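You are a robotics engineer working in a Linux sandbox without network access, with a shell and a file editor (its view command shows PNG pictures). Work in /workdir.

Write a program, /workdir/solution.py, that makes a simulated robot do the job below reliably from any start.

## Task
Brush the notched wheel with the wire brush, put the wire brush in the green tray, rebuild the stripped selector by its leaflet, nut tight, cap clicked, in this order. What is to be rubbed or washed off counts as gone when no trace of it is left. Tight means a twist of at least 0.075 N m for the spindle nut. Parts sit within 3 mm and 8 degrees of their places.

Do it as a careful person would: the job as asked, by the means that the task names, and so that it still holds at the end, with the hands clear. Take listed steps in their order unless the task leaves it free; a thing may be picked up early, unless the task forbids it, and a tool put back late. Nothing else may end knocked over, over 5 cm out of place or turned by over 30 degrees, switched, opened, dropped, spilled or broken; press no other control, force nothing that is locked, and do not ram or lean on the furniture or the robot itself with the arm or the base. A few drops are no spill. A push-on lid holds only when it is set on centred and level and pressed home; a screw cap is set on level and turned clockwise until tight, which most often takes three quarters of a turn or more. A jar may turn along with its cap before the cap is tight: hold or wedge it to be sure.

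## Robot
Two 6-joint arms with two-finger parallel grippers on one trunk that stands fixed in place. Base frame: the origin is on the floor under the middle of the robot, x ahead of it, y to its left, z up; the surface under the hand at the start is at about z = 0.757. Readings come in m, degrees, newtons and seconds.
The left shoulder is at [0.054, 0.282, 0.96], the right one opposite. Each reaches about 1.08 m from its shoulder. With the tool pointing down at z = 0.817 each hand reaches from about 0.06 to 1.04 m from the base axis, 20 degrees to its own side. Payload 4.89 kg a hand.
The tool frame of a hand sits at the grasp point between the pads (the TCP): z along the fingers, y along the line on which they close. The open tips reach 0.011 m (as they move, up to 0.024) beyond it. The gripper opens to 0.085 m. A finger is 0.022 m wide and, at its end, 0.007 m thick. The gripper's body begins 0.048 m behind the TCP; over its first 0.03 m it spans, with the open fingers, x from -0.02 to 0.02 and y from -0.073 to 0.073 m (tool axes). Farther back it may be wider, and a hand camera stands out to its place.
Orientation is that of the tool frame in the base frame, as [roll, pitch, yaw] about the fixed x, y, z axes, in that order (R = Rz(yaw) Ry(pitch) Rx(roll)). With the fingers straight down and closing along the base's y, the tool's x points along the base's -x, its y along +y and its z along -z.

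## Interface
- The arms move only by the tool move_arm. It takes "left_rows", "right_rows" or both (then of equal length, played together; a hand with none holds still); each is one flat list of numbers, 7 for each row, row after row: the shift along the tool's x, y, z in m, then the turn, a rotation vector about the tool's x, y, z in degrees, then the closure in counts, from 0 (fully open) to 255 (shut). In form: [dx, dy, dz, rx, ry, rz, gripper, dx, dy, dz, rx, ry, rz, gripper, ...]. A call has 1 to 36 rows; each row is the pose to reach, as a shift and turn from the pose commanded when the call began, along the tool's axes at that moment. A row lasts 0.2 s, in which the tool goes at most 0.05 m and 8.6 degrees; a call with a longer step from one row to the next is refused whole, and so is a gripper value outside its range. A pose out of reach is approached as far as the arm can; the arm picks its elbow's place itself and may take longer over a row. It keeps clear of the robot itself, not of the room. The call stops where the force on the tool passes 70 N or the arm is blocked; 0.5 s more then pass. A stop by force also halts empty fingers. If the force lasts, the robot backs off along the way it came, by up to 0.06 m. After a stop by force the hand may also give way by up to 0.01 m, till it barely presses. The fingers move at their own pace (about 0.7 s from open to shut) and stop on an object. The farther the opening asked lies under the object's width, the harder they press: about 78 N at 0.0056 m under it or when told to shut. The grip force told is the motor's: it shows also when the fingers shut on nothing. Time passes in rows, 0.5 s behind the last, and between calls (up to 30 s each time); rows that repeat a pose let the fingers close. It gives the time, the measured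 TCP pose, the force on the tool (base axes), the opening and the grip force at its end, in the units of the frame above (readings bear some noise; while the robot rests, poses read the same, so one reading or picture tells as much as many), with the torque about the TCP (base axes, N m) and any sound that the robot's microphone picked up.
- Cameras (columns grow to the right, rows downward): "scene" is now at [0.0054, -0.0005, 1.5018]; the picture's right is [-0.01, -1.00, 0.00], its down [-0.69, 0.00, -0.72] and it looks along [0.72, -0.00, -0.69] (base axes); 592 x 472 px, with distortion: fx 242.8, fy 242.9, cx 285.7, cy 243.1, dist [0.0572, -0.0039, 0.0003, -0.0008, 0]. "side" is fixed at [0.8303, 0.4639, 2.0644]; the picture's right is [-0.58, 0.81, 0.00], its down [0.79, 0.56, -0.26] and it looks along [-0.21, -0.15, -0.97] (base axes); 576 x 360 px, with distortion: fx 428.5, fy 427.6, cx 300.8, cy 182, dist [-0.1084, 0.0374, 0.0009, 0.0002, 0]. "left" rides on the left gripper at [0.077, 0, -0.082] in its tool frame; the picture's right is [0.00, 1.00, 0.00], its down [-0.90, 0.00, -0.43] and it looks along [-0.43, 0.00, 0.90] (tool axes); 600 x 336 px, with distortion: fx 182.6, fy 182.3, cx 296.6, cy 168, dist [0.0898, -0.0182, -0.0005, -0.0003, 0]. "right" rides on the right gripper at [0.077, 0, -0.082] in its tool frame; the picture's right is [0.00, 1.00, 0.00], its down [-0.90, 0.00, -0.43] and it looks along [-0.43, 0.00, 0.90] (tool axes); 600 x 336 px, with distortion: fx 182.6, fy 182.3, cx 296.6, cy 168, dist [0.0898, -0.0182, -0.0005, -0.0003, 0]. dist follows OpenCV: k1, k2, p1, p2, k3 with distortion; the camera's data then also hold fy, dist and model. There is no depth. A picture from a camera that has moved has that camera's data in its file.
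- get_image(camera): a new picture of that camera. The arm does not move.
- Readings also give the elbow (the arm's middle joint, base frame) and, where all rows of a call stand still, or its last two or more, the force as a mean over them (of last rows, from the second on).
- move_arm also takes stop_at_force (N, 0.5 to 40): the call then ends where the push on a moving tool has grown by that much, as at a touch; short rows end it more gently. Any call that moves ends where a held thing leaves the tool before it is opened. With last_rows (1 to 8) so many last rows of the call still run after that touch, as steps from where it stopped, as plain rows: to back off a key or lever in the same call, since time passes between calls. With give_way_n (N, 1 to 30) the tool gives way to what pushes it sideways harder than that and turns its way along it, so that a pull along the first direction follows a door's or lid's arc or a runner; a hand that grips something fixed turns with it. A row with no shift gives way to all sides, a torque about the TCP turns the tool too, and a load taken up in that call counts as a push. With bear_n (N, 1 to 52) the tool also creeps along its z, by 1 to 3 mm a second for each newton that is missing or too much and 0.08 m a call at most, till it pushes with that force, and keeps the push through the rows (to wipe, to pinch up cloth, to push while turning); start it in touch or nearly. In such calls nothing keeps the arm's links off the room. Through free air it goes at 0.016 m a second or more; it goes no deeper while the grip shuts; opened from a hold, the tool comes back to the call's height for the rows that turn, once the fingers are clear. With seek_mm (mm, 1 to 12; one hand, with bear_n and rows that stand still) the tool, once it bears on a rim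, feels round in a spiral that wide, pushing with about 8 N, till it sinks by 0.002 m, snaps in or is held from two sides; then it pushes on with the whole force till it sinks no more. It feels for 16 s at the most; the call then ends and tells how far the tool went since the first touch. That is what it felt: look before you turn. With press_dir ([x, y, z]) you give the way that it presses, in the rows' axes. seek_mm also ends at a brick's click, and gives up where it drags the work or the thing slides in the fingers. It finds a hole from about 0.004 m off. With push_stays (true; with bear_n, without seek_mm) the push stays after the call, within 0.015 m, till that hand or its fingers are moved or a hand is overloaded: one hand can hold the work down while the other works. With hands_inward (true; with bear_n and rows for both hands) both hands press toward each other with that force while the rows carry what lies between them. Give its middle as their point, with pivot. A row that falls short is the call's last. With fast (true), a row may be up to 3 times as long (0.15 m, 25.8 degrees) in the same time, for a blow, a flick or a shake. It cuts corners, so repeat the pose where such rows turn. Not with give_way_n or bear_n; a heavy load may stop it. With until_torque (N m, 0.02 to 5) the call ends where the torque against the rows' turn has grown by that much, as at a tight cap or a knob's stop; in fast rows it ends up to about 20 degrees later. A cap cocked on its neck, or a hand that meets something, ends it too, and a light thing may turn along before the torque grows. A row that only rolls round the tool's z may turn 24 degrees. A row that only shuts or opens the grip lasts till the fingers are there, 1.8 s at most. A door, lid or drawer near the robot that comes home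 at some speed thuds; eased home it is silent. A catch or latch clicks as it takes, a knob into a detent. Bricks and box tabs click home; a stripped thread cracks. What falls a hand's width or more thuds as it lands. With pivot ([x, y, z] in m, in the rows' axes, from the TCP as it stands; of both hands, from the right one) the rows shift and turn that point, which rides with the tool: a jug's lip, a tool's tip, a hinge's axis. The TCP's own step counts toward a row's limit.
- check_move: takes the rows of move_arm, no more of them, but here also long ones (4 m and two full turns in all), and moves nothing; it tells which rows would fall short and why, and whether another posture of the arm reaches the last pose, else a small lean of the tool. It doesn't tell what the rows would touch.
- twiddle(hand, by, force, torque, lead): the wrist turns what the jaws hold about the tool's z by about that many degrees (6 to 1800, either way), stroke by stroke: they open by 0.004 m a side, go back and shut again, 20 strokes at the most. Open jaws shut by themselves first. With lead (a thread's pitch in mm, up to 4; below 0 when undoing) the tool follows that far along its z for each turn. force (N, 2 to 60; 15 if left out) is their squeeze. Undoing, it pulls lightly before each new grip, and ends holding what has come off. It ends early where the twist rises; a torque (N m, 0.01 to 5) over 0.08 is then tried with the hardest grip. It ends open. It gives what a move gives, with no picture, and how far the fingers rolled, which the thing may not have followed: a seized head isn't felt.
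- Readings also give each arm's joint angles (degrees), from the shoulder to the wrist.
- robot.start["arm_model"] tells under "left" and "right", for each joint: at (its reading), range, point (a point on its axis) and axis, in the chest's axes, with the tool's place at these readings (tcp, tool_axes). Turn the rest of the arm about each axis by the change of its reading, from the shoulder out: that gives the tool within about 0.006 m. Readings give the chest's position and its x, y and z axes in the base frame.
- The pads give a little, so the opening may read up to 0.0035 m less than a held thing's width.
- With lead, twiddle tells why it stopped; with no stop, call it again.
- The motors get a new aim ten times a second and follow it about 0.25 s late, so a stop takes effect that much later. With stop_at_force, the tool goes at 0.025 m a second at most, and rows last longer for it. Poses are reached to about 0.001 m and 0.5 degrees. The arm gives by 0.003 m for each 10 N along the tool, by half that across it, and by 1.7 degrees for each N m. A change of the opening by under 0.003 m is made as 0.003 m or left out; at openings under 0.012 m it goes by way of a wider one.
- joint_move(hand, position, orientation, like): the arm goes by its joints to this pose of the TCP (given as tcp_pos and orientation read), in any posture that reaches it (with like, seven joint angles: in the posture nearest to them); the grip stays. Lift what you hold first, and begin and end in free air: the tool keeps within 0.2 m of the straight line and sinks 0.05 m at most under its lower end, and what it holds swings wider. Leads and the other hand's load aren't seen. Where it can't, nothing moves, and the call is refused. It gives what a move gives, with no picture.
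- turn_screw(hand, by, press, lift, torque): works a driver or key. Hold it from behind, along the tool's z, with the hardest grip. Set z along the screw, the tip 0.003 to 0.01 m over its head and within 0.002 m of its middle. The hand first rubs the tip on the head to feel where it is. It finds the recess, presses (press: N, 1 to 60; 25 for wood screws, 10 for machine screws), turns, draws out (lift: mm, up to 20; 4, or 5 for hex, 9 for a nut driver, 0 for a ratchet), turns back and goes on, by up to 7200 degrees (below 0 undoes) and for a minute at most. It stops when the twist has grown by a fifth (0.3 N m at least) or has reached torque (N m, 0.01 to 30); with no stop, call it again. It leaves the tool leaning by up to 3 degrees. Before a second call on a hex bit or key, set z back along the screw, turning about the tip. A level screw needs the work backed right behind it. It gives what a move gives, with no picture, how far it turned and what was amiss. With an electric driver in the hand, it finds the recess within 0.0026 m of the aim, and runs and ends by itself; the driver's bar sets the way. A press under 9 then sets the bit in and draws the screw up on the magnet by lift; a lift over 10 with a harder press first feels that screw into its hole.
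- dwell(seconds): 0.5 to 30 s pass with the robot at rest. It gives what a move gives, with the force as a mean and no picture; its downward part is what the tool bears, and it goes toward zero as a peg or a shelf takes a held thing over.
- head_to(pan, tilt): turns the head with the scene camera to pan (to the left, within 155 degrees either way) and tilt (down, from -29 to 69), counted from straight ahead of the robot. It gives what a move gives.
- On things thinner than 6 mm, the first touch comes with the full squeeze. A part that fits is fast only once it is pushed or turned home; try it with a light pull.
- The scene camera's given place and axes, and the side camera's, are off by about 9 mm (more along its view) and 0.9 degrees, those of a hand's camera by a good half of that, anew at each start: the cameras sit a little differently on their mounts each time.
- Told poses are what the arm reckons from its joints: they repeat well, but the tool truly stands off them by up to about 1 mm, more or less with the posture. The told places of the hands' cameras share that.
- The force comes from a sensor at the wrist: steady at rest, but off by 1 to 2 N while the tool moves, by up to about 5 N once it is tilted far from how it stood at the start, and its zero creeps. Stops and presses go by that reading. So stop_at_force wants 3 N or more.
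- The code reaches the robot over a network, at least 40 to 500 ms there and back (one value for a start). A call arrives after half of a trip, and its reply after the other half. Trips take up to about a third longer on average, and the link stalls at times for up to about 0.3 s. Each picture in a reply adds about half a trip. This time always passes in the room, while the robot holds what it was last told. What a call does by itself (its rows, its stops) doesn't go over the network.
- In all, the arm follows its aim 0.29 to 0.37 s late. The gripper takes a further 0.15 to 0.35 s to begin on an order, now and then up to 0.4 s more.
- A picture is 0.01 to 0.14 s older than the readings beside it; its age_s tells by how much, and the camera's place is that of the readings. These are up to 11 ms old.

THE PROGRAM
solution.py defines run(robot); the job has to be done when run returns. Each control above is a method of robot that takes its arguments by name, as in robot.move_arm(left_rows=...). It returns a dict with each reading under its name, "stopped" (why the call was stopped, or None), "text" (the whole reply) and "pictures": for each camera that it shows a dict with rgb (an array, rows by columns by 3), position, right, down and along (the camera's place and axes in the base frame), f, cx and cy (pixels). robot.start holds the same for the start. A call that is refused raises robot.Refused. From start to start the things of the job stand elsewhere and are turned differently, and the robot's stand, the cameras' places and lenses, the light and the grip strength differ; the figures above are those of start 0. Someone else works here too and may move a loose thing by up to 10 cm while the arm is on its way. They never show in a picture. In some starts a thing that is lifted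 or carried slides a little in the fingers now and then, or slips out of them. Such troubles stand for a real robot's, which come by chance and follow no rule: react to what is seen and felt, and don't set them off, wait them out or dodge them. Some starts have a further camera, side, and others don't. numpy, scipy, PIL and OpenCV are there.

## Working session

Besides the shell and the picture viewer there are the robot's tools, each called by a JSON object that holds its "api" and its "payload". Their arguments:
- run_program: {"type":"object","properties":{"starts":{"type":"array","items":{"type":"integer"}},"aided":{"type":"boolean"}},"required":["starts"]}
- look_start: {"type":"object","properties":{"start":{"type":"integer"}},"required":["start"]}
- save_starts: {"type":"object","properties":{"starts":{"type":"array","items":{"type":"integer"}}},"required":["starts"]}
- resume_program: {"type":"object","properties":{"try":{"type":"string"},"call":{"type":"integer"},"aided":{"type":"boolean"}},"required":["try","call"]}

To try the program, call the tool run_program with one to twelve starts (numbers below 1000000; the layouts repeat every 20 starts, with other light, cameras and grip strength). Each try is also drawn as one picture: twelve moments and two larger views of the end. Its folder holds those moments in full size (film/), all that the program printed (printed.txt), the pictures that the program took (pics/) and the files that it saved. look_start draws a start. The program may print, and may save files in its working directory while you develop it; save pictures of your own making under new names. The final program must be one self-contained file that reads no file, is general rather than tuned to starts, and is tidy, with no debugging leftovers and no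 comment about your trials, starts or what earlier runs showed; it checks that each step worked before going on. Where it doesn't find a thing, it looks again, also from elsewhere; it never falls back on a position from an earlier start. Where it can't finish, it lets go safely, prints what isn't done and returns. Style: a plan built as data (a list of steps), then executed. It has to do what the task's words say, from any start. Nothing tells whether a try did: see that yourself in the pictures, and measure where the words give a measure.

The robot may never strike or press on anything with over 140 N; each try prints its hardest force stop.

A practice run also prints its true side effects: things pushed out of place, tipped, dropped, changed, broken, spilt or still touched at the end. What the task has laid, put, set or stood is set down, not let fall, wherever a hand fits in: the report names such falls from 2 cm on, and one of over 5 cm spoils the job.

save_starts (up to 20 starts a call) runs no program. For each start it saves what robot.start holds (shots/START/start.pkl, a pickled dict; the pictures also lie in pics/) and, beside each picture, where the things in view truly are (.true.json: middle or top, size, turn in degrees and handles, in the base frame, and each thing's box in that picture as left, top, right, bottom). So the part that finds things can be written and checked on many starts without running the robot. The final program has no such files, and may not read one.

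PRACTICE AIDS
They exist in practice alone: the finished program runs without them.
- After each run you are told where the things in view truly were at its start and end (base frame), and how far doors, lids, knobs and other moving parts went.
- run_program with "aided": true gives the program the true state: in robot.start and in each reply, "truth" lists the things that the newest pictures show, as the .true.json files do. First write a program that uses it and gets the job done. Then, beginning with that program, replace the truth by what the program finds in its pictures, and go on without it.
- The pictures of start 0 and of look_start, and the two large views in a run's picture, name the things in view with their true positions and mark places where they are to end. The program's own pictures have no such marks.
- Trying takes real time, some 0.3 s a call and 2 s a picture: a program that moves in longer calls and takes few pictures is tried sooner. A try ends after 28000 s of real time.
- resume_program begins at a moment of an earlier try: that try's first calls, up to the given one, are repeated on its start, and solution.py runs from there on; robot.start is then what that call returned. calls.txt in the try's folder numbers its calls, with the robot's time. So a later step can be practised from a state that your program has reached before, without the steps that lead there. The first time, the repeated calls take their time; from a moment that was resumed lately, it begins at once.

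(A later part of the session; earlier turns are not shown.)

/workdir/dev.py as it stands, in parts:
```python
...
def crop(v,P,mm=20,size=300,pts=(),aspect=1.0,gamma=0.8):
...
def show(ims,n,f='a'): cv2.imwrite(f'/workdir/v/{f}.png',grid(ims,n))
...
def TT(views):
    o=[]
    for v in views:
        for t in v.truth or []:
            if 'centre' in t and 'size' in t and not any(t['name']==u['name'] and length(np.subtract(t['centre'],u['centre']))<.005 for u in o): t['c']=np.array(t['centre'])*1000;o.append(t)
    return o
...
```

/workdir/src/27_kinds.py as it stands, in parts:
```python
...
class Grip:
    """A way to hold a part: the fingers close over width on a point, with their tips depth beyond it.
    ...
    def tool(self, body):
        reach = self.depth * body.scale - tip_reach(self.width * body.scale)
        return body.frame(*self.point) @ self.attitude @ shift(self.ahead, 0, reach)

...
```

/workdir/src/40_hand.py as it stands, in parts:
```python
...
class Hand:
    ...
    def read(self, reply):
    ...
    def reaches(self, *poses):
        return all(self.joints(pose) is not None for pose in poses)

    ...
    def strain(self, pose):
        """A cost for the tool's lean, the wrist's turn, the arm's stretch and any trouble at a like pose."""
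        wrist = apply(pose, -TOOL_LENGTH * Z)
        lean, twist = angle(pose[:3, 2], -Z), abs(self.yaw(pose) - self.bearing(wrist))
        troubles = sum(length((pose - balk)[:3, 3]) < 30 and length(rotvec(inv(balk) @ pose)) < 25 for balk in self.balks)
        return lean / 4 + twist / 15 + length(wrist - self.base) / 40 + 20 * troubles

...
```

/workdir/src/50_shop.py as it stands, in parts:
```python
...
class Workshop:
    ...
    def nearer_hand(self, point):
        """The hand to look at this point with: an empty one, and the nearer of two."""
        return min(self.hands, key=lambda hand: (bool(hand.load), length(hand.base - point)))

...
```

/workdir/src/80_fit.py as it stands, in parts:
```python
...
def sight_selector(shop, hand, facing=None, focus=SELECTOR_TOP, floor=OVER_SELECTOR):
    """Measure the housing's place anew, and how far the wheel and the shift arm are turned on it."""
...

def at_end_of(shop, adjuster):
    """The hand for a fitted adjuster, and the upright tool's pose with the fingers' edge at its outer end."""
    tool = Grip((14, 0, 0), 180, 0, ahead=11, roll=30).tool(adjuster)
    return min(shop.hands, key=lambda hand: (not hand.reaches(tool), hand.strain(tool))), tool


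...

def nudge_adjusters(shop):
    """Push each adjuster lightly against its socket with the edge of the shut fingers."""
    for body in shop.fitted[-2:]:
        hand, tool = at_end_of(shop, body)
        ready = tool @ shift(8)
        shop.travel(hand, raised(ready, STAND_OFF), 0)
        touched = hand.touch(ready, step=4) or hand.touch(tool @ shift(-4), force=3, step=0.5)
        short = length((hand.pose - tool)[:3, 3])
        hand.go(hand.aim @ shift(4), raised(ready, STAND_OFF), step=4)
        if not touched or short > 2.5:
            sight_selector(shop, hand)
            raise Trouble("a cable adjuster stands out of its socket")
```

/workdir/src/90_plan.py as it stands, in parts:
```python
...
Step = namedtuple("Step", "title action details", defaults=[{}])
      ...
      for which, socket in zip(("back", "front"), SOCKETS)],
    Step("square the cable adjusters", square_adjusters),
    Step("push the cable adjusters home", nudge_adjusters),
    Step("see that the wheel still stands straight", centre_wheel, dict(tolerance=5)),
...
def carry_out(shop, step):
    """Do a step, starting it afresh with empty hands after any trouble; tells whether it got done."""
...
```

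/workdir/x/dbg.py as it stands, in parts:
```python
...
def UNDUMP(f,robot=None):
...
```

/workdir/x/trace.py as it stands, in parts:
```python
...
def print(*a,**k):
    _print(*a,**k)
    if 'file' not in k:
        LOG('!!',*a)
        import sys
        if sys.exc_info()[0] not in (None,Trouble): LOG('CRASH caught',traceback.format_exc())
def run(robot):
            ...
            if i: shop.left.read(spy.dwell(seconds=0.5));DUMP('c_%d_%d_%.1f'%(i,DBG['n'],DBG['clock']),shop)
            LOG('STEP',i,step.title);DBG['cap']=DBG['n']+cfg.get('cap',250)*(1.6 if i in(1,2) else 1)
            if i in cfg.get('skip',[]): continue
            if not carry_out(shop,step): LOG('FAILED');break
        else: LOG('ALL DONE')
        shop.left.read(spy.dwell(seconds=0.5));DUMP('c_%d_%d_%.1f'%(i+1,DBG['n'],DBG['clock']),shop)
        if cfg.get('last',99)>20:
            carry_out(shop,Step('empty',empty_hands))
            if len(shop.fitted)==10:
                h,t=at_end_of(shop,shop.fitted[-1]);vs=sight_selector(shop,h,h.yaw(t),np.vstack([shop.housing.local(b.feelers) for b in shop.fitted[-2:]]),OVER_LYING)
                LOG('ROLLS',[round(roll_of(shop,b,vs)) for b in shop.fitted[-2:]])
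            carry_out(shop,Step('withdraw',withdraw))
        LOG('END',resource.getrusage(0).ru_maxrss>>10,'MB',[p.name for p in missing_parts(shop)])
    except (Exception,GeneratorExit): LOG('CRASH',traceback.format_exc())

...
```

```bash
cd /workdir && X='^[0-9]* rate ' ./lg 040_start71 894 | sed 's/STATE.*cap [^|]*|*//' | cut -c1-230 | head -120
```

```text
894 resumed /workdir/runs/038_start71/c_17_894_1492.5.p
895 STEP 17 square the cable adjusters
903 STATE h-85 whee 1,0,75 y0 t0 | arm 0,-21,35 y0 t0 | spri -43,27,69 y40 t0 | leve -43,15,75 y1 t2 | shoe 0,-47,40 y176 t0 | adju 64,32,70 y88 t94 |
903 ROLL -8.8
903 ROLL -21.7
907 nudge False [0.68 -0.41 -0.48] 13.899999999999999
913 nudge False [-0.14 0.09 0.22] 13.6
925 STATE h-85 whee 1,0,75 y0 t0 | arm 0,-21,35 y0 t0 | spri -43,27,69 y40 t0 | leve -43,15,75 y1 t2 | shoe 0,-47,40 y176 t0 | adju 63,31,70 y88 t94 |
925 ROLL -11.9
925 ROLL -15.0
929 nudge False [-0.12 -0.01 -0.38] 13.6
935 nudge False [0.19 0.18 0.32] 13.299999999999999
947 STATE h-85 whee 1,0,75 y0 t0 | arm 0,-21,35 y0 t0 | spri -43,27,69 y40 t0 | leve -43,15,75 y1 t2 | shoe 0,-47,40 y176 t0 | adju 63,31,70 y88 t94 |
947 ROLL -15.8
947 ROLL -15.5
951 nudge False [0.29 0.05 -0.48] 13.899999999999999
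957 nudge False [0.04 -0.21 0.02] 13.6
960 !! square the cable adjusters: a cable adjuster is turned in its socket
969 STATE h-85 whee 1,0,75 y0 t0 | arm 0,-21,35 y0 t0 | spri -43,27,69 y40 t0 | leve -43,15,75 y1 t2 | shoe 0,-47,40 y176 t0 | adju 65,31,70 y88 t94 |
969 ROLL -17.8
969 ROLL -15.5
973 nudge False [-0.3 -0.42 -0.08] 13.899999999999999
979 nudge False [-0.12 0.15 0.22] 13.899999999999999
991 STATE h-85 whee 1,0,75 y0 t0 | arm 0,-21,35 y-1 t0 | spri -43,27,69 y40 t0 | leve -43,15,75 y1 t2 | shoe 0,-47,40 y176 t0 | adju 65,31,70 y88 t94 
991 ROLL -16.4
991 ROLL -14.1
995 nudge False [0.16 -0.05 -0.18] 13.299999999999999
1001 nudge False [0.17 -0.08 -0.18] 13.299999999999999
1013 STATE h-85 whee 1,0,75 y0 t0 | arm 0,-21,35 y-1 t0 | spri -43,27,69 y40 t0 | leve -43,15,75 y1 t2 | shoe 0,-47,40 y176 t0 | adju 65,31,70 y88 t94
1013 ROLL -16.7
1013 ROLL -16.0
1017 nudge False [-0.02 0.07 -0.78] 13.299999999999999
1023 nudge False [-0.65 -0.02 -0.18] 13.299999999999999
1026 !! square the cable adjusters: a cable adjuster is turned in its socket
1035 STATE h-85 whee 1,0,75 y0 t0 | arm 0,-21,35 y-1 t0 | spri -43,27,69 y40 t0 | leve -43,15,75 y1 t2 | shoe 0,-47,40 y176 t0 | adju 65,31,70 y88 t95
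1035 ROLL -16.1
1035 ROLL -14.8
1039 nudge False [-0.21 -0.04 -0.18] 13.899999999999999
1045 nudge False [0.18 0.36 -0.68] 13.899999999999999
1057 STATE h-85 whee 1,0,75 y0 t0 | arm 0,-21,35 y-1 t0 | spri -43,27,69 y40 t0 | leve -43,15,75 y1 t2 | shoe 0,-47,40 y176 t0 | adju 65,31,70 y88 t95
1057 ROLL -16.1
1057 ROLL -15.5
1061 nudge False [0.18 -0.27 -0.28] 13.6
1067 nudge False [-0.31 -0.05 -0.58] 13.899999999999999
1079 STATE h-85 whee 1,0,75 y0 t0 | arm 0,-21,35 y-1 t0 | spri -43,27,69 y40 t0 | leve -43,15,75 y1 t2 | shoe 0,-47,40 y176 t0 | adju 65,31,70 y89 t95
1079 ROLL -15.5
1079 ROLL -15.4
1083 nudge False [0.28 -0.2 -0.28] 13.299999999999999
1089 nudge False [-0.16 0.23 0.32] 13.899999999999999
1092 !! square the cable adjusters: a cable adjuster is turned in its socket
1101 STATE h-85 whee 1,0,75 y0 t0 | arm 0,-21,35 y-1 t0 | spri -43,27,69 y40 t0 | leve -43,15,75 y1 t2 | shoe 0,-47,40 y176 t0 | adju 65,31,70 y88 t95
1101 ROLL -15.9
1101 ROLL -14.8
1105 nudge False [0.12 -0.02 -0.58] 13.6
1111 nudge False [-0.23 0.01 0.12] 13.899999999999999
1123 STATE h-85 whee 1,0,75 y0 t0 | arm 0,-21,35 y-1 t0 | spri -43,27,69 y40 t0 | leve -43,15,75 y1 t2 | shoe 0,-47,40 y176 t0 | adju 65,31,70 y89 t95
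1123 ROLL -15.6
1123 ROLL -15.0
1127 nudge False [0.31 -0.36 0.22] 13.6
1133 nudge False [-0.19 0.26 -0.08] 13.6
1145 STATE h-85 whee 1,0,75 y0 t0 | arm 0,-21,35 y-1 t0 | spri -43,27,69 y40 t0 | leve -43,15,75 y1 t2 | shoe 0,-47,40 y176 t0 | adju 65,31,70 y89 t94
1145 ROLL -15.0
1145 ROLL -15.2
1149 nudge False [0.15 0.25 -0.18] 13.6
1155 nudge False [-0.05 -0.21 0.22] 13.299999999999999
1158 !! square the cable adjusters: a cable adjuster is turned in its socket
1167 STATE h-85 whee 1,0,75 y0 t0 | arm 0,-21,35 y-1 t0 | spri -43,27,69 y39 t0 | leve -43,15,75 y1 t2 | shoe 0,-47,40 y176 t0 | adju 65,31,70 y88 t95
1167 ROLL -15.9
1167 ROLL -14.9
1171 nudge False [-0.23 -0.68 0.22] 13.899999999999999
1177 nudge False [-0.06 0.1 -0.18] 13.899999999999999
1189 STATE h-86 whee 1,0,75 y0 t0 | arm 1,-21,35 y0 t0 | spri -44,26,69 y40 t0 | leve -44,14,75 y2 t2 | shoe 1,-47,40 y177 t0 | adju 64,32,70 y89 t95 
1189 ROLL -15.5
1189 ROLL -14.5
1193 nudge False [-0.27 -0.18 -0.18] 13.299999999999999
1196 CRASH Traceback (most recent call last):
 File "solution.py", line 2606, in run
 if not carry_out(shop,step): LOG('FAILED');break
 ~~~~~~~~~^^^^^^^^^^^
 File "solution.py", line 2444, in carry_out
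 step.action(shop, **step.details)
 ~~~~~~~~~~~^^^^^^^^^^^^^^^^^^^^^^
 File "solution.py", line 2363, in square_adjusters
 shop.travel(hand, raised(pinch, STAND_OFF), opening)
 ~~~~~~~~~~~^^^^^^^^^^^^^^^^^^^^^^^^^^^^^^^^^^^^^^^^^
 File "solution.py", line 1462, in travel
 hand.go(end, goal, opening=opening)
 ~~~~~~~^^^^^^^^^^^^^^^^^^^^^^^^^^^^
 File "solution.py", line 2650, in _go2
 try: return _go(h,*g,**k)
 ~~~^^^^^^^^^^
 File "solution.py", line 1309, in go
 stopped = self.move(*way, **options)["stopped"]
 ~~~~~~~~~^^^^^^^^^^^^^^^^^
 File "solution.py", line 1302, in move
 reply = self.play(poses[:count], **options)
 File "solution.py", line 2571, in _play
 r=_pl(h,poses,**k)
 File "solution.py", line 1285, in play
 reply = self.read(self.robot.move_arm(**{self.name + "_rows": rows}, **options))
 ~~~~~~~~~~~~~~~~~~~^^^^^^^^^^^^^^^^^^^^^^^^^^^^^^^^^^^^^^^^^^
 File "solution.py", line 2480, in f
 if DBG['n']>DBG.get('cap',1e9): raise GeneratorExit('call cap')
 ^^^^^^^^^^^^^^^^^^^^^^^^^^^^^^^
GeneratorExit: call cap
```

```bash
cd /workdir && cat dev.py; grep -n "ADJUSTER\b" -A6 src/25_parts.py src/27_kinds.py | head -60; ls runs/040_start71 | grep -v pkl | head -40
```

```text
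import glob,pickle,time,sys,json,os,re
for _f in sorted(glob.glob('/workdir/src/*.py')): exec(compile(open(_f).read(),_f,'exec'))
np.set_printoptions(precision=2,suppress=True,linewidth=170)
def load(f):
    v=View.__new__(View); v.__dict__.update(pickle.load(open(f if f.endswith('.pkl') else f+'.pkl','rb'))); v.rgb=v.rgb.astype(np.float32); v.correct(inv(v.told)@v.pose); return v
def crop(v,P,mm=20,size=300,pts=(),aspect=1.0,gamma=0.8):
    P=np.array(P,float);uv=v.project(P);half=mm*v.focal[0]/((P-v.eye)@v.pose[:3,2]);S=size/2/half
    M=np.array([[-1/S,0,uv[0]+half],[0,-1/S,uv[1]+half*aspect]])
    im=cv2.warpAffine(v.rgb,M,(size,int(size*aspect)),flags=cv2.INTER_CUBIC|cv2.WARP_INVERSE_MAP)
    im=np.ascontiguousarray((255*(im.clip(0,255)/255)**gamma).astype(np.uint8)[...,::-1])
    for Q,col in zip(pts,[(0,0,255),(0,255,0),(255,255,0),(255,0,255)]):
        for u in v.project(np.array(Q,float).reshape(-1,3)):
            x,y=(M[:,2]-u)*S
            if 0<=x<size-1 and 0<=y<im.shape[0]-1: im[int(y):int(y)+2,int(x):int(x)+2]=col
    return im
def whole(v): return v.rgb[::-1,::-1,::-1].astype(np.uint8)
def grid(ims,n):
    ims=list(ims);h=max(i.shape[0] for i in ims);w=max(i.shape[1] for i in ims)
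    ims=[cv2.copyMakeBorder(np.ascontiguousarray(i),0,h-i.shape[0],0,w-i.shape[1],0) for i in ims]
    while len(ims)%n: ims.append(np.zeros_like(ims[0]))
    return np.vstack([np.hstack(ims[i:i+n]) for i in range(0,len(ims),n)])
def label(im,t):
    im=np.ascontiguousarray(im);cv2.putText(im,str(t),(3,13),0,0.45,(0,255,255),1,cv2.LINE_AA);return im
def show(ims,n,f='a'): cv2.imwrite(f'/workdir/v/{f}.png',grid(ims,n))
def truth(s):
    T={}
    for f in glob.glob(f'/workdir/shots/{s%20}/pics/*.true.json'):
        for t in json.load(open(f))['things']:
            if 'centre' in t and 'size' in t:
                n=t['name'].split()[-1];t['c']=np.array(t['centre'])*1000
                if n=='adjuster' and n in T and length(T[n]['c']-t['c'])>10: n='adjuster2'
                T[n]=t
    return T
def rect(v,F,xs,ys,z=0,res=0.2,g=10,gamma=0.8):
    rgb,_=v.colours(level_grid(F,xs,ys,z,res));im=np.ascontiguousarray((255*(rgb/255)**gamma).astype(np.uint8)[::-1,:,::-1])
    if g:
        for x in range(-(-xs[0]//g)*g,xs[1],g):
            for y in range(-(-ys[0]//g)*g,ys[1],g): cv2.circle(im,(int((x-xs[0])/res),im.shape[0]-1-int((y-ys[0])/res)),1 if x or y else 3,(0,0,255) if x%(5*g) or y%(5*g) else (0,255,255),-1)
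    return im
def TB(s):
    h=truth(s)['housing'];return shift(*h['c'][:2],h['foot_top_z'][0]*1000)@turn(Z,h['yaw'])@shift(0,-1.5,0)
def views(s,pat='s*'): return [load(f) for f in sorted(glob.glob(sorted(glob.glob(f'/workdir/runs/*_start{s}'))[-1]+f'/{pat}.pkl')) if 'cal.pkl' not in f]
exec(open('/workdir/x/dbg.py').read()); Hand.look=_look; LOG=print
def near(T,p):
    n=min(T,key=lambda n:length((T[n]['c']-p)[:2])+99*(n in('board','housing')));return n if length((T[n]['c']-p)[:2])<45 else '-'
def short(b): return b.model.name.split()[-1][:4]
def fix(shop):
    if 'board' not in shop.__dict__: shop.board=Body(BOARD,shop.housing.pose,shop.scale)
    return shop
def TT(views):
    o=[]
    for v in views:
        for t in v.truth or []:
            if 'centre' in t and 'size' in t and not any(t['name']==u['name'] and length(np.subtract(t['centre'],u['centre']))<.005 for u in o): t['c']=np.array(t['centre'])*1000;o.append(t)
    return o
PARTS={p.name.split()[-1]:p for p in (*KIT,BRUSH)}
def tpart(t): return PARTS.get(t['name'].split()[-1]) if t['name'] not in('domed hub cap','roller lever','selector wheel') else None
def PV(R,a,b): return [load(x) for x in sorted(glob.glob('/workdir/runs/%s/p*.pkl'%R)) if a<int(x[-8:-4])<=b]
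def CK(R,i): return UNDUMP(glob.glob('/workdir/runs/%s/c_%d_*.p'%(R,i))[0])
Hand.balks=[]
src/27_kinds.py:155:ADJUSTER = Part(
src/27_kinds.py-156-    "cable adjuster",
src/27_kinds.py-157-    [Prism(disc(6.35, sides=6), 0, 14, 0.3, pose=LYING @ turn(Z, 90)), Prism(disc(2.85), -14, 2, 1.5, pose=LYING)],
src/27_kinds.py-158-    is_brass, (6, 0, 0), spins(10) + combined(spins(20, 60), [LYING]),
src/27_kinds.py-159-    all_round((7, 0, 0), 0, 12.7),
src/27_kinds.py-160-    twins=turns(X, range(0, 360, 60)))
src/27_kinds.py-161-SHOE = Part(
--
src/27_kinds.py:177:KIT = WHEEL, ARM, SPINDLE, LEVER, ADJUSTER, ADJUSTER, SHOE, NUT, CAP, SPRING
src/27_kinds.py-178-
c_17_895_1493.6.p
calls.txt
film
film.png
log.txt
pics
printed.txt
solution.py
v0903.p
v0925.p
v0947.p
v0969.p
v0991.p
v1013.p
v1035.p
v1057.p
v1079.p
v1101.p
v1123.p
v1145.p
v1167.p
v1189.p
```

```bash
cd /workdir && cat > t.py <<'E'
exec(open('dev.py').read())
ims=[]
for n in ('0903','1145'):
    d=UNDUMP('runs/040_start71/v%s.p'%n);shop=d['shop'];vs=d['views']
    P=(shop.fitted[-1].middle+shop.fitted[-2].middle)/2
    for v in vs: ims.append(crop(v,P,22,380))
show(ims,4)
for t in TT(vs):
    if 'adj' in t['name']: print(t)
E
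python3 t.py; ls v | head -30
```

```text
{'name': 'cable adjuster', 'centre': [0.779, 0.074, 0.825], 'size': [0.012, 0.01, 0.026], 'yaw': 4.0, 'tilt': 94, 'foot_top_z': [0.817, 0.832], 'c': array([779.,  74., 825.])}
{'name': 'cable adjuster', 'centre': [0.759, 0.07, 0.824], 'size': [0.012, 0.01, 0.026], 'yaw': 3.0, 'tilt': 96, 'foot_top_z': [0.816, 0.832], 'c': array([759.,  70., 824.])}
a.png
b.png
leaf.png
scenes0.png
scenes1.png
```

View /workdir/v/a.png

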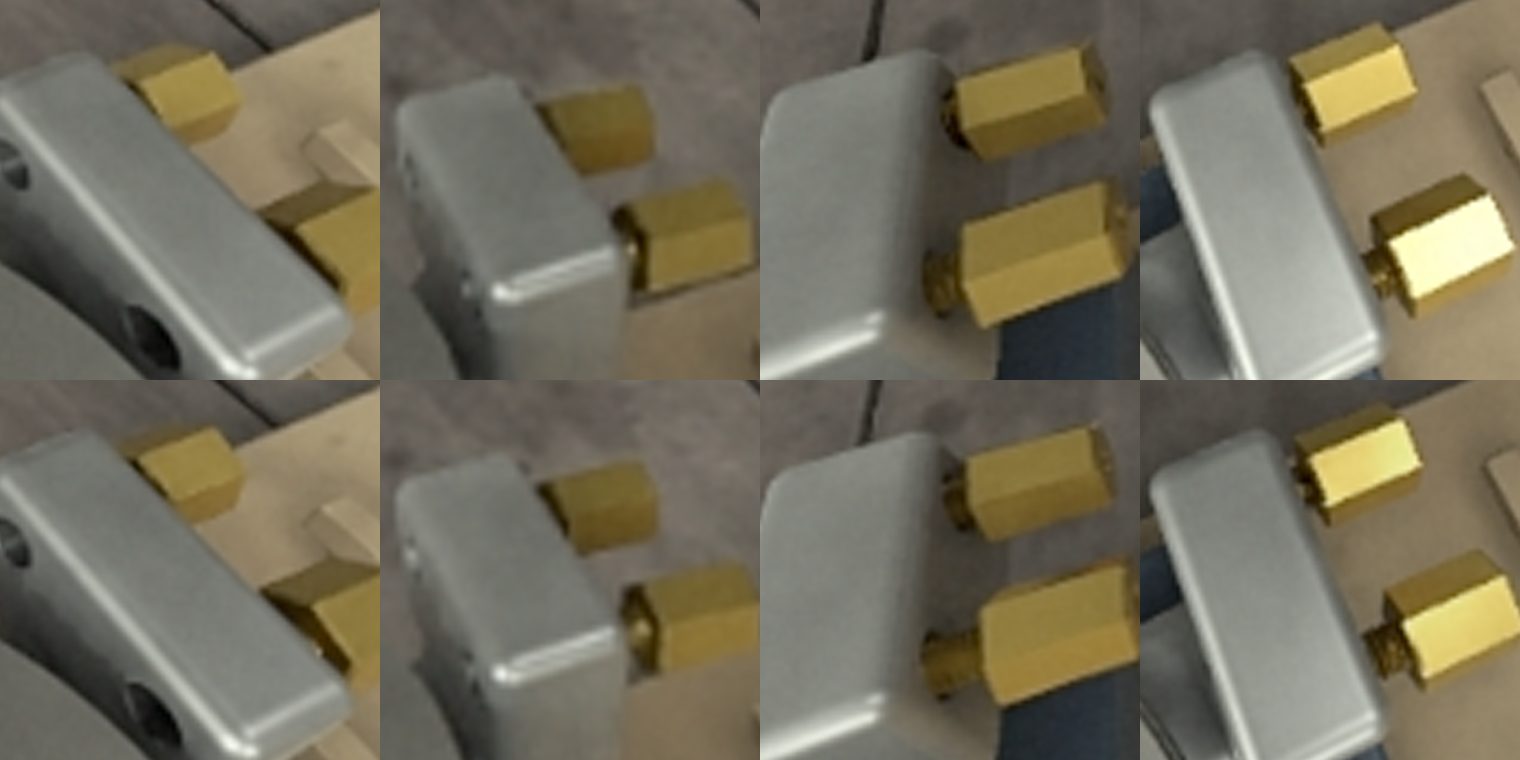

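```bash
cd /workdir
cat > t.py <<'E'
import re
p='src/80_fit.py';s=open(p).read()
a=s.index('def at_end_of');b=s.index('def nudge_adjusters')
s=s[:a]+s[b:]
s=s.replace('''        hand, tool = at_end_of(shop, body)
''','''        tool = Grip((14, 0, 0), 180, 0, ahead=11, roll=30).tool(body)
        hand = min(shop.hands, key=lambda hand: (not hand.reaches(tool), hand.strain(tool)))
''')
open(p,'w').write(s)
p='src/90_plan.py';s=open(p).read()
s=s.replace('''    Step("square the cable adjusters", square_adjusters),
''','')
open(p,'w').write(s)
p='x/trace.py';s=open(p).read()
a=s.index("            if len(shop.fitted)==10:\n");b=s.index("            carry_out(shop,Step('withdraw'")
s=s[:a]+"            if len(shop.fitted)==10: sight_selector(shop,shop.nearer_hand(shop.housing.middle))\n"+s[b:]
s=re.sub(r"_wrap\('roll_of'.*\n","",s)
open(p,'w').write(s)
E
python3 t.py; echo '{"cap":300,"from":"038_*"}' > cfg.json; cat src/00_base.py src/10_view.py src/20_model.py
```

```text
"""Brush the notched wheel, put the brush in the tray and rebuild the gear selector.

Lengths are in mm and angles in degrees; poses are 4 x 4 matrices in the base frame.
The hand cameras are calibrated on the bench's grain, parts are found by fitting edge
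models to several pictures, and PLAN (at the end of the file) lists the steps of the job.
"""
import itertools
from collections import namedtuple
from functools import cache, cached_property

import cv2
import numpy as np
from numpy.linalg import inv
from scipy import ndimage
from scipy.spatial import KDTree
from scipy.spatial.transform import Rotation

# ---------------------------------------------------------------- geometry

X, Y, Z = np.eye(3)
DOWN = np.diag([-1.0, 1.0, -1.0, 1.0])


def shift(x=0.0, y=0.0, z=0.0):
    pose = np.eye(4)
    pose[:3, 3] = x, y, z
    return pose


def turn(axis, degrees=1.0):
    pose = np.eye(4)
    pose[:3, :3] = cv2.Rodrigues(np.radians(np.asarray(axis, float) * degrees))[0]
    return pose


def apply(pose, points):
    return np.asarray(points, float) @ pose[:3, :3].T + pose[:3, 3]


def rotvec(pose):
    return Rotation.from_matrix(pose[:3, :3]).as_rotvec(degrees=True)


def nudge(step):
    """The pose of a small step: three shifts, then three turns."""
    return shift(*step[:3]) @ turn(step[3:6])


def raised(pose, height):
    return shift(0, 0, height) @ pose


def scaled(pose, scale):
    return shift(*pose[:3, 3] * (scale - 1)) @ pose


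def unit(v):
    return v / np.maximum(np.linalg.norm(v, axis=-1, keepdims=True), 1e-12)


def length(v):
    return np.linalg.norm(v, axis=-1)


def wrap(degrees, period=360.0):
    return (degrees + period / 2) % period - period / 2


def heading(v):
    return np.degrees(np.arctan2(v[1], v[0]))


def angle(a, b):
    return np.degrees(np.arccos(np.clip(unit(a) @ unit(b), -1, 1)))


def robust_solve(residuals, x, scales, steps):
    """Gauss-Newton with Cauchy weights; residuals(x) gives (data rows, prior terms)."""
    x = np.array(x, float)
    for scale in scales:
        data, prior = residuals(x)
        weight = (1 + (data ** 2).sum(1, keepdims=True) / scale ** 2) ** -0.5
        base = np.r_[(data * weight).ravel(), prior]
        columns = []
        for step in np.diag(steps):
            data, prior = residuals(x + step)
            columns.append(np.r_[(data * weight).ravel(), prior] - base)
        x -= np.linalg.lstsq(np.array(columns).T, base, rcond=None)[0] * steps
    return x


# ---------------------------------------------------------------- pictures

FULL_GAP = 85.0
MOUNT = shift(77, -1.3, -82.2) @ turn(Y, -25.5) @ turn(Z, 90)


def tip_reach(gap):
    """How far the finger tips stand beyond the TCP at this opening."""
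    return np.sqrt(57.15 ** 2 - (gap / 2 - 5.5) ** 2) - 32.6


def corners(xs, ys, zs):
    return np.array(list(itertools.product(xs, ys, zs)), float)


def tint_of(rgb):
    """Lightness, warmth and greenness."""
    logs = np.log(rgb + 8)
    return np.stack([logs.mean(-1), logs[..., 0] - logs[..., 2], logs[..., 1] - logs[..., ::2].mean(-1)], -1)


class View:
    """One picture with its camera, and the hand on which that camera rides."""

    def __init__(self, picture, hand=None):
        self.rgb = np.asarray(picture["rgb"]).astype(np.float32)
        self.told = np.eye(4)
        axes = np.array([picture["right"], picture["down"], picture["along"]]).T
        self.told[:3, :3] = Rotation.from_matrix(axes).as_matrix()
        self.told[:3, 3] = np.asarray(picture["position"]) * 1000
        self.focal = np.array([picture["f"], picture.get("fy", picture["f"])])
        self.centre = np.array([picture["cx"], picture["cy"]]) - 0.25
        self.dist = np.asarray(picture.get("dist", np.zeros(5)), float)
        self.hand = hand
        self.tool, self.gap = (hand.pose, hand.gap) if hand else (None, None)
        self.correct(hand.fix if hand else np.eye(4))

    def correct(self, fix):
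        """Allow for the calibrated error of the camera's mount."""
        self.pose = self.told @ fix
        self.eye = self.pose[:3, 3]
        self.free = self._free_of_fingers()

    def _free_of_fingers(self):
        free = np.ones(self.rgb.shape[:2], np.uint8)
        if self.tool is not None:
            half, tip = self.gap / 2, tip_reach(self.gap)
            boxes = [corners((-12, 12), (half - 0.6, half + 8.5), (tip - 39, tip + 0.8)),
                     corners((-9, 9), (half + 6, half + 17), (tip - 60, tip - 4)),
                     corners((-20, 20), (half + 2, half + 34), (-70, tip - 37)),
                     corners((-20, 20), (half - 8, half + 34), (-70, tip - 52)),
                     corners((-30, 30), (0, 45), (-75, -56))]
            for box, side in itertools.product(boxes, (1, -1)):
                outline = self.project(apply(self.tool, box * [1, side, 1]))
                cv2.fillConvexPoly(free, cv2.convexHull(np.round(outline).astype(np.int32)), 0)
        return free

    def _distort(self, x, y):
        k1, k2, p1, p2 = self.dist[:4]
        r2 = x * x + y * y
        gain = 1 + k1 * r2 + k2 * r2 * r2
        return (x * gain + 2 * p1 * x * y + p2 * (r2 + 2 * x * x),
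                y * gain + p1 * (r2 + 2 * y * y) + 2 * p2 * x * y)

    def project(self, points):
        q = (points - self.eye) @ self.pose[:3, :3]
        depth = np.maximum(q[..., 2], 1.0)
        x, y = np.clip(q[..., 0] / depth, -1.8, 1.8), np.clip(q[..., 1] / depth, -1.2, 1.2)
        return np.stack(self._distort(x, y), -1) * self.focal + self.centre

    def local_rays(self, pixels):
        wanted = (np.asarray(pixels, float) - self.centre) / self.focal
        flat = wanted.copy()
        for _ in range(10):
            flat += wanted - np.stack(self._distort(flat[..., 0], flat[..., 1]), -1)
        return np.concatenate([flat, np.ones_like(flat[..., :1])], -1)

    def sees(self, pixels):
        return sample(self.free, pixels, cv2.INTER_NEAREST) > 0

    @cached_property
    def usual_grey(self):
        tint = tint_of(self.rgb[self.free > 0][::7])
        grey = (np.abs(tint[:, 1] - 0.05) < 0.22) & (tint[:, 0] > 3.8)
        return np.median(tint[grey] if grey.any() else tint, axis=0)

    def tint(self, pixels):
        return tint_of(sample(self.rgb, pixels)) - self.usual_grey

    @cached_property
    def edge_field(self):
        """Complex numbers: how distinct the edge at each pixel is, at twice the angle of its normal."""
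        logs = blur(np.log(self.rgb + 25), 0.6)
        dx, dy = (cv2.Scharr(logs, -1, *order, scale=1 / 32) for order in ((1, 0), (0, 1)))
        field = ((dx + 1j * dy) ** 2).mean(2)
        return (field / (cv2.dilate(np.abs(field), np.ones((3, 3))) + 0.025 ** 2) * self.free).astype(np.complex64)

    @cached_property
    def soft_edges(self):
        return blur(self.edge_field, 0.7).astype(np.complex64)

    def shows(self, point, radius):
        """The share of a ball round this point that is in plain view."""
        return self.sees(self.project(point + radius * 0.6 * corners(*[(-1, 0, 1)] * 3))).mean()

    def colours(self, points):
        """The colours at these points, and which of them are in plain view."""
        pixels = self.project(points)
        return sample(self.rgb, pixels), self.sees(pixels)


def sample(image, pixels, mode=cv2.INTER_LINEAR):
    if np.iscomplexobj(image):
        return sample(image.view(np.float32).reshape(*image.shape, 2), pixels, mode) @ [1, 1j]
    pixels = np.asarray(pixels, np.float32)
    flat = pixels.reshape(-1, 2)
    padded = np.resize(flat, (len(flat) // 256 + 1, 256, 2))
    border = cv2.BORDER_CONSTANT if mode == cv2.INTER_NEAREST else cv2.BORDER_REPLICATE
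    values = cv2.remap(image, padded, None, mode, borderMode=border)
    return values.reshape(-1, *image.shape[2:])[:len(flat)].reshape(pixels.shape[:-1] + image.shape[2:])


def level_grid(frame, xs, ys, z=0.0, step=1.0):
    gx, gy = np.meshgrid(np.arange(*xs, step), np.arange(*ys, step))
    return apply(frame, np.stack([gx, gy, np.full(gx.shape, float(z))], -1))


def blur(image, sigma):
    if np.iscomplexobj(image):
        return blur(image.real, sigma) + 1j * blur(image.imag, sigma)
    return cv2.GaussianBlur(image, (0, 0), sigma)


def match_grain(views, centre, z, reach):
    """Find patches of the bench's grain again in the other views."""
    half, size = 14, 210
    grid = level_grid(shift(*centre[:2]), (-size, size), (-size, size), z)
    grains, usable = [], []
    for view in views:
        rgb, seen = view.colours(grid)
        grey = np.log(rgb.mean(2) + 15)
        grains.append(blur(grey, 1.2) - blur(grey, 4))
        seen &= length(grid[..., :2] - view.eye[:2]) < 1.6 * (view.eye[2] - z)
        usable.append(cv2.erode(seen.astype(np.uint8), np.ones((2 * half + 15,) * 2)))
    matches = []
    for row, col in itertools.product(range(40, 2 * size - 40, 16), repeat=2):
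        seen = sorted((i for i in range(len(views)) if usable[i][row, col]),
                      key=lambda i: length(views[i].eye - grid[row, col]))
        for first, other in zip(seen[:1] * len(seen), seen[1:]):
            wide = half + reach
            fit = cv2.matchTemplate(grains[other][row - wide:row + wide + 1, col - wide:col + wide + 1],
                                    grains[first][row - half:row + half + 1, col - half:col + half + 1],
                                    cv2.TM_CCOEFF_NORMED)
            _, best, _, (u, v) = cv2.minMaxLoc(fit)
            if best < 0.7 or min(u, v) < 1 or max(u, v) >= 2 * reach:
                continue
            q = fit[v - 1:v + 2, u - 1:u + 2].astype(float)
            slope = np.array([q[1, 2] - q[1, 0], q[2, 1] - q[0, 1]]) / 2
            mixed = (q[0, 2] + q[2, 0] - q[0, 0] - q[2, 2]) / 4
            sharp, axes = np.linalg.eigh([[2 * q[1, 1] - q[1, 0] - q[1, 2], mixed],
                                          [mixed, 2 * q[1, 1] - q[0, 1] - q[2, 1]]])
            offset = axes @ np.clip(axes.T @ slope / np.maximum(sharp, 0.02), -1, 1) + [u - reach, v - reach]
            rays = [views[i].local_rays(views[i].project(grid[row, col] + [*d, 0]))
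                    for i, d in ((first, (0, 0)), (other, offset))]
            trust = (axes * np.sqrt(np.maximum(sharp - 0.02, 0) / (1.05 - best))).T
            matches.append((first, other, *rays, trust))
    return [np.array(column) for column in zip(*matches)]


def calibrate(views, centre):
    """The error of a hand camera's mount and the bench's height, from views of its grain."""
    told = np.array([view.told for view in views])
    x = np.r_[np.zeros(6), centre[2]]

    def residuals(x):
        poses = told @ nudge(x)

        def hits(index, local):
            rays, eyes = np.einsum("nij,nj->ni", poses[index, :3, :3], local), poses[index, :3, 3]
            slopes = rays[:, :2] / rays[:, 2:]
            return eyes[:, :2] + slopes * (x[6] - eyes[:, 2:]), slopes

        (a, slope_a), (b, slope_b) = hits(first, first_rays), hits(other, other_rays)
        miss = np.einsum("nij,nj->ni", trust, a - b)
        if boards_count:
            raised = miss + 8.7 * np.einsum("nij,nj->ni", trust, slope_a - slope_b)
            miss = np.where((length(miss) < length(raised))[:, None], miss, raised)
        return miss, x[:6] * [0.02, 0.02, 0.02, 0.2, 0.2, 0.2]

    for reach, boards_count in ((24, False), (10, False), (10, True)):
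        found = match_grain(views, centre, x[6], reach)
        if not found or len(found[0]) < 40:
            return None
        first, other, first_rays, other_rays, trust = found
        scales = [0.5, 0.3, 0.3, 0.3] if boards_count else [5, 3, 2, 1, 1, 0.5, 0.5, 0.3, 0.3]
        x = robust_solve(residuals, x, scales, np.full(7, 0.01))
        for view in views:
            view.correct(nudge(x))
    if np.median(length(residuals(x)[0])) > 0.7:
        return None
    return nudge(x), x[6]


# ---------------------------------------------------------------- edge models

def disc(radius, x=0.0, y=0.0, sides=32):
    a = np.arange(sides) * 2 * np.pi / sides
    return np.c_[x + radius * np.cos(a), y + radius * np.sin(a)]


def slab(x0, x1, y0, y1, radius=0.0):
    if not radius:
        return np.array([(x1, y1), (x0, y1), (x0, y0), (x1, y0)], float)
    inner = slab(x0 + radius, x1 - radius, y0 + radius, y1 - radius)
    arcs = np.radians(np.arange(4)[:, None] * 90 + np.linspace(0, 90, 6))
    return (inner[:, None] + radius * np.stack([np.cos(arcs), np.sin(arcs)], -1)).reshape(-1, 2)


def link(a, b, radius):
    start = heading(np.subtract(b, a)) - 90
    arc = np.radians(start + np.linspace(0, 180, 13))
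    rim = radius * np.c_[np.cos(arc), np.sin(arc)]
    return np.r_[b + rim, a - rim]


def keyed(radius, flat):
    """A round section with two flats that face along x."""
    first = np.arccos(flat / radius)
    arc = np.linspace(first, np.pi - first, 9)
    rim = radius * np.c_[np.cos(arc), np.sin(arc)]
    return np.r_[rim, -rim]


class Prism:
    """An outline drawn out from z0 to z1, with bores and rounded rims."""

    def __init__(self, outline, z0, z1, fillet=0.0, bores=(), pose=np.eye(4), edges=True):
        self.outline, self.z0, self.z1, self.fillet = np.asarray(outline, float), z0, z1, fillet
        self.bores, self.pose, self.edges = bores, pose, edges

    def edge_samples(self, spacing):
        """Rows of: point, tangent, the two faces' normals, rim radius, whether it is a crease."""
        rows = []
        for loop in [self.outline] + [bore[::-1] for bore in self.bores]:
            loop = np.c_[loop, np.zeros(len(loop))]
            sides = np.roll(loop, -1, 0) - loop
            normals = np.cross(unit(sides), Z)
            run = np.r_[0, np.cumsum(length(sides))]
            count = int(run[-1] / spacing + 0.37) + 1
            at = (np.arange(count) + 0.43) * run[-1] / count
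            index = np.searchsorted(run, at) - 1
            points = loop[index] + unit(sides)[index] * (at - run[index])[:, None]
            for z, face in ((self.z0, -Z), (self.z1, Z)):
                core = points + z * Z - self.fillet * (normals[index] + face)
                rows += [(*p, *t, *n, *face, self.fillet, 1) for p, t, n in zip(core, unit(sides)[index], normals[index])]
            low, high = self.z0 + self.fillet, self.z1 - self.fillet
            count = int((high - low) / spacing + 0.37) + 1
            for point, before, after in zip(loop, np.roll(normals, 1, 0), normals):
                if np.cross(before, after)[2] > 1e-6:
                    rows += [(*point[:2], z, *Z, *before, *after, 0, before @ after < 0.75)
                             for z in low + (np.arange(count) + 0.5) * (high - low) / count]
        rows = np.array(rows, float)
        rows[:, :12] = (rows[:, :12].reshape(-1, 3) @ self.pose[:3, :3].T).reshape(-1, 12)
        rows[:, :3] += self.pose[:3, 3]
        return rows

    def vertices(self):
        return apply(self.pose, [(*p, z) for p in self.outline for z in (self.z0, self.z1)])

    def contains(self, points, cell):
        local = apply(inv(self.pose), points)
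        low = self.outline.min(0) - 2 * cell
        section = np.zeros((np.ptp(self.outline, axis=0) * 4 / cell).astype(int)[::-1] + 16, np.uint8)
        for loop, value in [(self.outline, 1)] + [(bore, 0) for bore in self.bores]:
            cv2.fillPoly(section, [np.round((loop - low) * 4 / cell).astype(np.int32)], value)
        depth = cv2.distanceTransform(section, cv2.DIST_L2, 3) * cell / 4
        inward = sample(depth, (local[..., :2] - low) * 4 / cell, cv2.INTER_NEAREST)
        upward = np.minimum(local[..., 2] - self.z0, self.z1 - local[..., 2])
        corner = np.hypot(np.maximum(self.fillet - inward, 0), np.maximum(self.fillet - upward, 0))
        return (inward > 0) & (upward > 0) & (corner <= self.fillet)


class Model:
    """A union of prisms: it knows which of its edges a camera sees."""

    def __init__(self, prisms, spacing=1.0, cell=0.3):
        self.prisms, self.spacing, self.cell = prisms, spacing, cell
        self.samples = np.vstack([p.edge_samples(spacing) for p in prisms if p.edges])
        self.vertices = np.vstack([p.vertices() for p in prisms])
        self.low, self.high = self.vertices.min(0), self.vertices.max(0)
        self.middle = (self.low + self.high) / 2
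        self.radius = length(self.vertices - self.middle).max()

    @cached_property
    def solid(self):
        axes = [np.arange(a - self.cell / 2, b + 1.5 * self.cell, self.cell) for a, b in zip(self.low, self.high)]
        solid = np.zeros([len(a) for a in axes], bool)
        for prism in self.prisms:
            box = prism.vertices()
            part = tuple(slice(*np.searchsorted(a, (lo, hi))) for a, lo, hi in zip(axes, box.min(0), box.max(0)))
            cells = np.stack(np.meshgrid(*[a[s] for a, s in zip(axes, part)], indexing="ij"), -1)
            solid[part] |= prism.contains(cells, self.cell)
        return solid

    @cached_property
    def skin(self):
        return self.low + (np.argwhere(self.solid & ~ndimage.binary_erosion(self.solid)) - 0.5) * self.cell

    @cached_property
    def mass_centre(self):
        return self.low + (np.argwhere(self.solid).mean(0) - 0.5) * self.cell

    @cached_property
    def feelers(self):
        """A few points of the edges, spread over the whole model."""
        points = self.samples[:, :3] + self.samples[:, 12:13] * (self.samples[:, 6:9] + self.samples[:, 9:12])
        chosen, distance = [], length(points - self.middle)
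        for _ in range(48):
            chosen.append(points[distance.argmax()])
            distance = np.minimum(distance, length(points - chosen[-1]))
        return np.array(chosen)

    @cached_property
    def aspects(self):
        """Directions all round, with some edge points and tangents that are seen from each."""
        k = np.arange(200) + 0.5
        height = 1 - k / 100
        directions = np.c_[np.sqrt(1 - height ** 2)[:, None] * np.c_[np.cos(2.4 * k), np.sin(2.4 * k)], height]
        points, tangents = [], []
        for direction in directions:
            seen, along, _, outline, _ = self.edge_points(self.middle + direction * max(220, 4 * self.radius))
            run = np.cumsum(np.where(outline, 1, 0.4))
            some = np.searchsorted(run, (np.arange(44) + 0.5) / 44 * run[-1])
            points.append(seen[some])
            tangents.append(along[some])
        return directions, np.float32(points), np.float32(tangents)

    def contains(self, points):
        index = np.clip((points - self.low) / self.cell + 1, 0, np.array(self.solid.shape) - 1).astype(int)
        return self.solid[index[..., 0], index[..., 1], index[..., 2]]

    def hides(self, points, eye):
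        """Whether the model stands between these points and the eye."""
        rays = unit(eye - points) + 1e-9
        bounds = (np.array([self.low, self.high])[:, None] - points) / rays
        near, far = np.maximum(bounds.min(0).max(1), 0), bounds.max(0).min(1)
        hidden = far > near
        steps = near[hidden, None] + (far - near)[hidden, None] * np.linspace(0, 1, 28) ** 1.5
        hidden[hidden] = self.contains(points[hidden, None] + rays[hidden, None] * steps[..., None]).any(1)
        return hidden

    def edge_points(self, eye, index=None):
        """Edge points, tangents and outward normals, and which are outlines rather than creases."""
        rows = self.samples if index is None else self.samples[index]
        core, tangent, first, second = rows[:, :3], rows[:, 3:6], rows[:, 6:9], rows[:, 9:12]
        rays = unit(eye - core)
        facing = np.c_[(first * rays).sum(1), (second * rays).sum(1)]
        outline = (facing.max(1) > 0) & (facing.min(1) <= 0)
        chosen = np.flatnonzero(outline | (rows[:, 13] > 0) & (facing.min(1) > 0.2) | (index is not None))
        across, between = unit(np.cross(tangent[chosen], rays[chosen])), unit((first + second)[chosen])
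        across *= np.where((across * between).sum(1, keepdims=True) < 0, -1, 1)
        out = np.where(outline[chosen, None], across, between)
        points = core[chosen] + rows[chosen, 12:13] * out
        keep = ~self.hides(points + 1.5 * self.cell * out, eye) if index is None else slice(None)
        return points[keep], tangent[chosen][keep], across[keep], outline[chosen][keep], chosen[keep]


class Body:
    """A model at a pose and scale; score tells how well it matched the pictures."""

    def __init__(self, model, pose, scale=1.0, score=0.0):
        self.model, self.pose, self.scale, self.score = model, pose, scale, score

    def at(self, pose):
        return Body(self.model, pose, self.scale, self.score)

    @property
    def likeness(self):
        """The score against the least that a real thing earns; small, flat or long models match by chance more easily."""
        radius, height = self.model.radius, np.ptp(self.feelers[:, 2])
        return self.score / (0.13 + 0.8 / np.sqrt(min(radius, 55)) + 0.08 * (radius > 100) - np.clip(height - 35, 0, 30) / 300)

    @property
    def hulls(self):
        return [self.world(prism.vertices()) for prism in self.model.prisms]

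    @property
    def feelers(self):
        return self.world(self.model.feelers)

    def world(self, points):
        return apply(self.pose, np.asarray(points, float) * self.scale)

    def local(self, points):
        return apply(inv(self.pose), points) / self.scale

    def frame(self, x=0.0, y=0.0, z=0.0):
        return self.pose @ shift(x * self.scale, y * self.scale, z * self.scale)

    @property
    def middle(self):
        return self.world(self.model.middle)

    @property
    def line(self):
        """The level pose at the body's middle that heads along its x."""
        return shift(*self.middle) @ turn(Z, heading(self.pose[:3, 0]))

    @property
    def foot(self):
        return self.world(self.model.vertices)[:, 2].min()

    def edges(self, view, blockers=()):
        """Visible edge points, their pixels, normals in the picture, and which are outlines."""
        points, tangents, across, outline, index = self.model.edge_points(self.local(view.eye))
        world = self.world(points)
        pixels = view.project(world)
        along = view.project(self.world(points + tangents)) - pixels
        normals = unit(along)[:, ::-1] * [1, -1]
        normals *= np.where(((view.project(self.world(points + across)) - pixels) * normals).sum(1) < 0, -1, 1)[:, None]
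        per_mm = view.focal[0] / length(world - view.eye)
        keep = view.sees(pixels) & (length(along) > 0.3 * per_mm)
        for other in blockers:
            keep[keep] = ~other.model.hides(other.local(world[keep] + unit(view.eye - world[keep])), other.local(view.eye))
        return world[keep], pixels[keep], normals[keep], outline[keep], index[keep]


def find_edges(view, pixels, normals, reach):
    """The offset along each normal to the picture's edge, and how distinct that edge is."""
    steps = np.arange(-reach - 1.5, reach + 1.6, 0.5)
    line = pixels[:, None] + normals[:, None] * steps[:, None]
    side = normals[:, None, ::-1] * [1, -1]
    profile = sum(sample(view.rgb, line + side * k, cv2.INTER_CUBIC) for k in (-1, 0, 1)) / 3
    slope = length(profile[:, 2:] - profile[:, :-2]) / np.sqrt(3)
    before, here, after = slope[:, :-2], slope[:, 1:-1], slope[:, 2:]
    merit = np.where((here >= before) & (here >= after), np.sqrt(here) * np.exp(-0.5 * (steps[2:-2] / reach) ** 2), 0)
    rows, best = np.arange(len(pixels)), merit.argmax(1)
    a, b, c = before[rows, best], here[rows, best], after[rows, best]
    offsets = steps[2:-2][best] + 0.25 * (a - c) / np.minimum(a - 2 * b + c, -1e-6)
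    found = merit[rows, best] > 0
    return np.where(found, offsets, 0), found * b ** 2 / (b ** 2 + (2 + 0.02 * profile.mean((1, 2))) ** 2)


def edge_rows(body, view, reach, blockers=()):
    """For each edge point: how it moves in the picture with a shift, turn and growth of the body."""
    world, pixels, normals, outline, index = body.edges(view, blockers)
    if not len(world):
        return np.zeros((0, 7)), np.zeros(0), np.zeros(0), index
    offsets, trust = find_edges(view, pixels, normals, reach)
    pull = np.stack([((view.project(world + 0.1 * axis) - pixels) * normals).sum(1) * 10 for axis in (X, Y, Z)], 1)
    arm = world - body.middle
    rows = np.c_[pull, np.radians(np.cross(arm, pull)), (pull * arm).sum(1) / 100]
    return rows, offsets, trust * np.where(outline, 1, 0.25), index


FREE = np.diag([5.0, 5, 5, 15, 15, 15, 0])
LEVEL = np.diag([5.0, 5, 0, 0, 0, 15, 0])


def in_plane(frame, turning=0):
    """The freedom to shift along a frame's x and y, and to turn about its z."""
    x, y, z = frame[:3, :3].T
    return np.array([(*3 * x, 0, 0, 0, 0), (*3 * y, 0, 0, 0, 0), (0, 0, 0, *turning * z, 0)])


def refine(body, views, freedom=FREE, reaches=(4, 3, 3, 2, 2, 1.5, 1.5), blockers=()):
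    """Fit a body to the pictures' edges; each row of freedom is a way in which it may move."""
    for reach in reaches:
        rows, offsets, trust, _ = (np.concatenate(c) for c in zip(*(edge_rows(body, v, reach, blockers) for v in views)))
        rows = rows @ freedom.T
        step = np.zeros(len(freedom))
        for spread in (reach / 1.5, reach / 3, reach / 4):
            weight = trust / (1 + ((offsets - rows @ step) / spread) ** 2)
            step = np.linalg.solve((rows.T * weight) @ rows + 4 * np.eye(len(step)), (rows.T * weight) @ offsets)
        step = step @ freedom
        middle = body.middle + step[:3]
        body = Body(body.model, turn(step[3:6]) @ body.pose, body.scale * (1 + step[6] / 100))
        body.pose = shift(*middle - body.middle) @ body.pose
    return body
```

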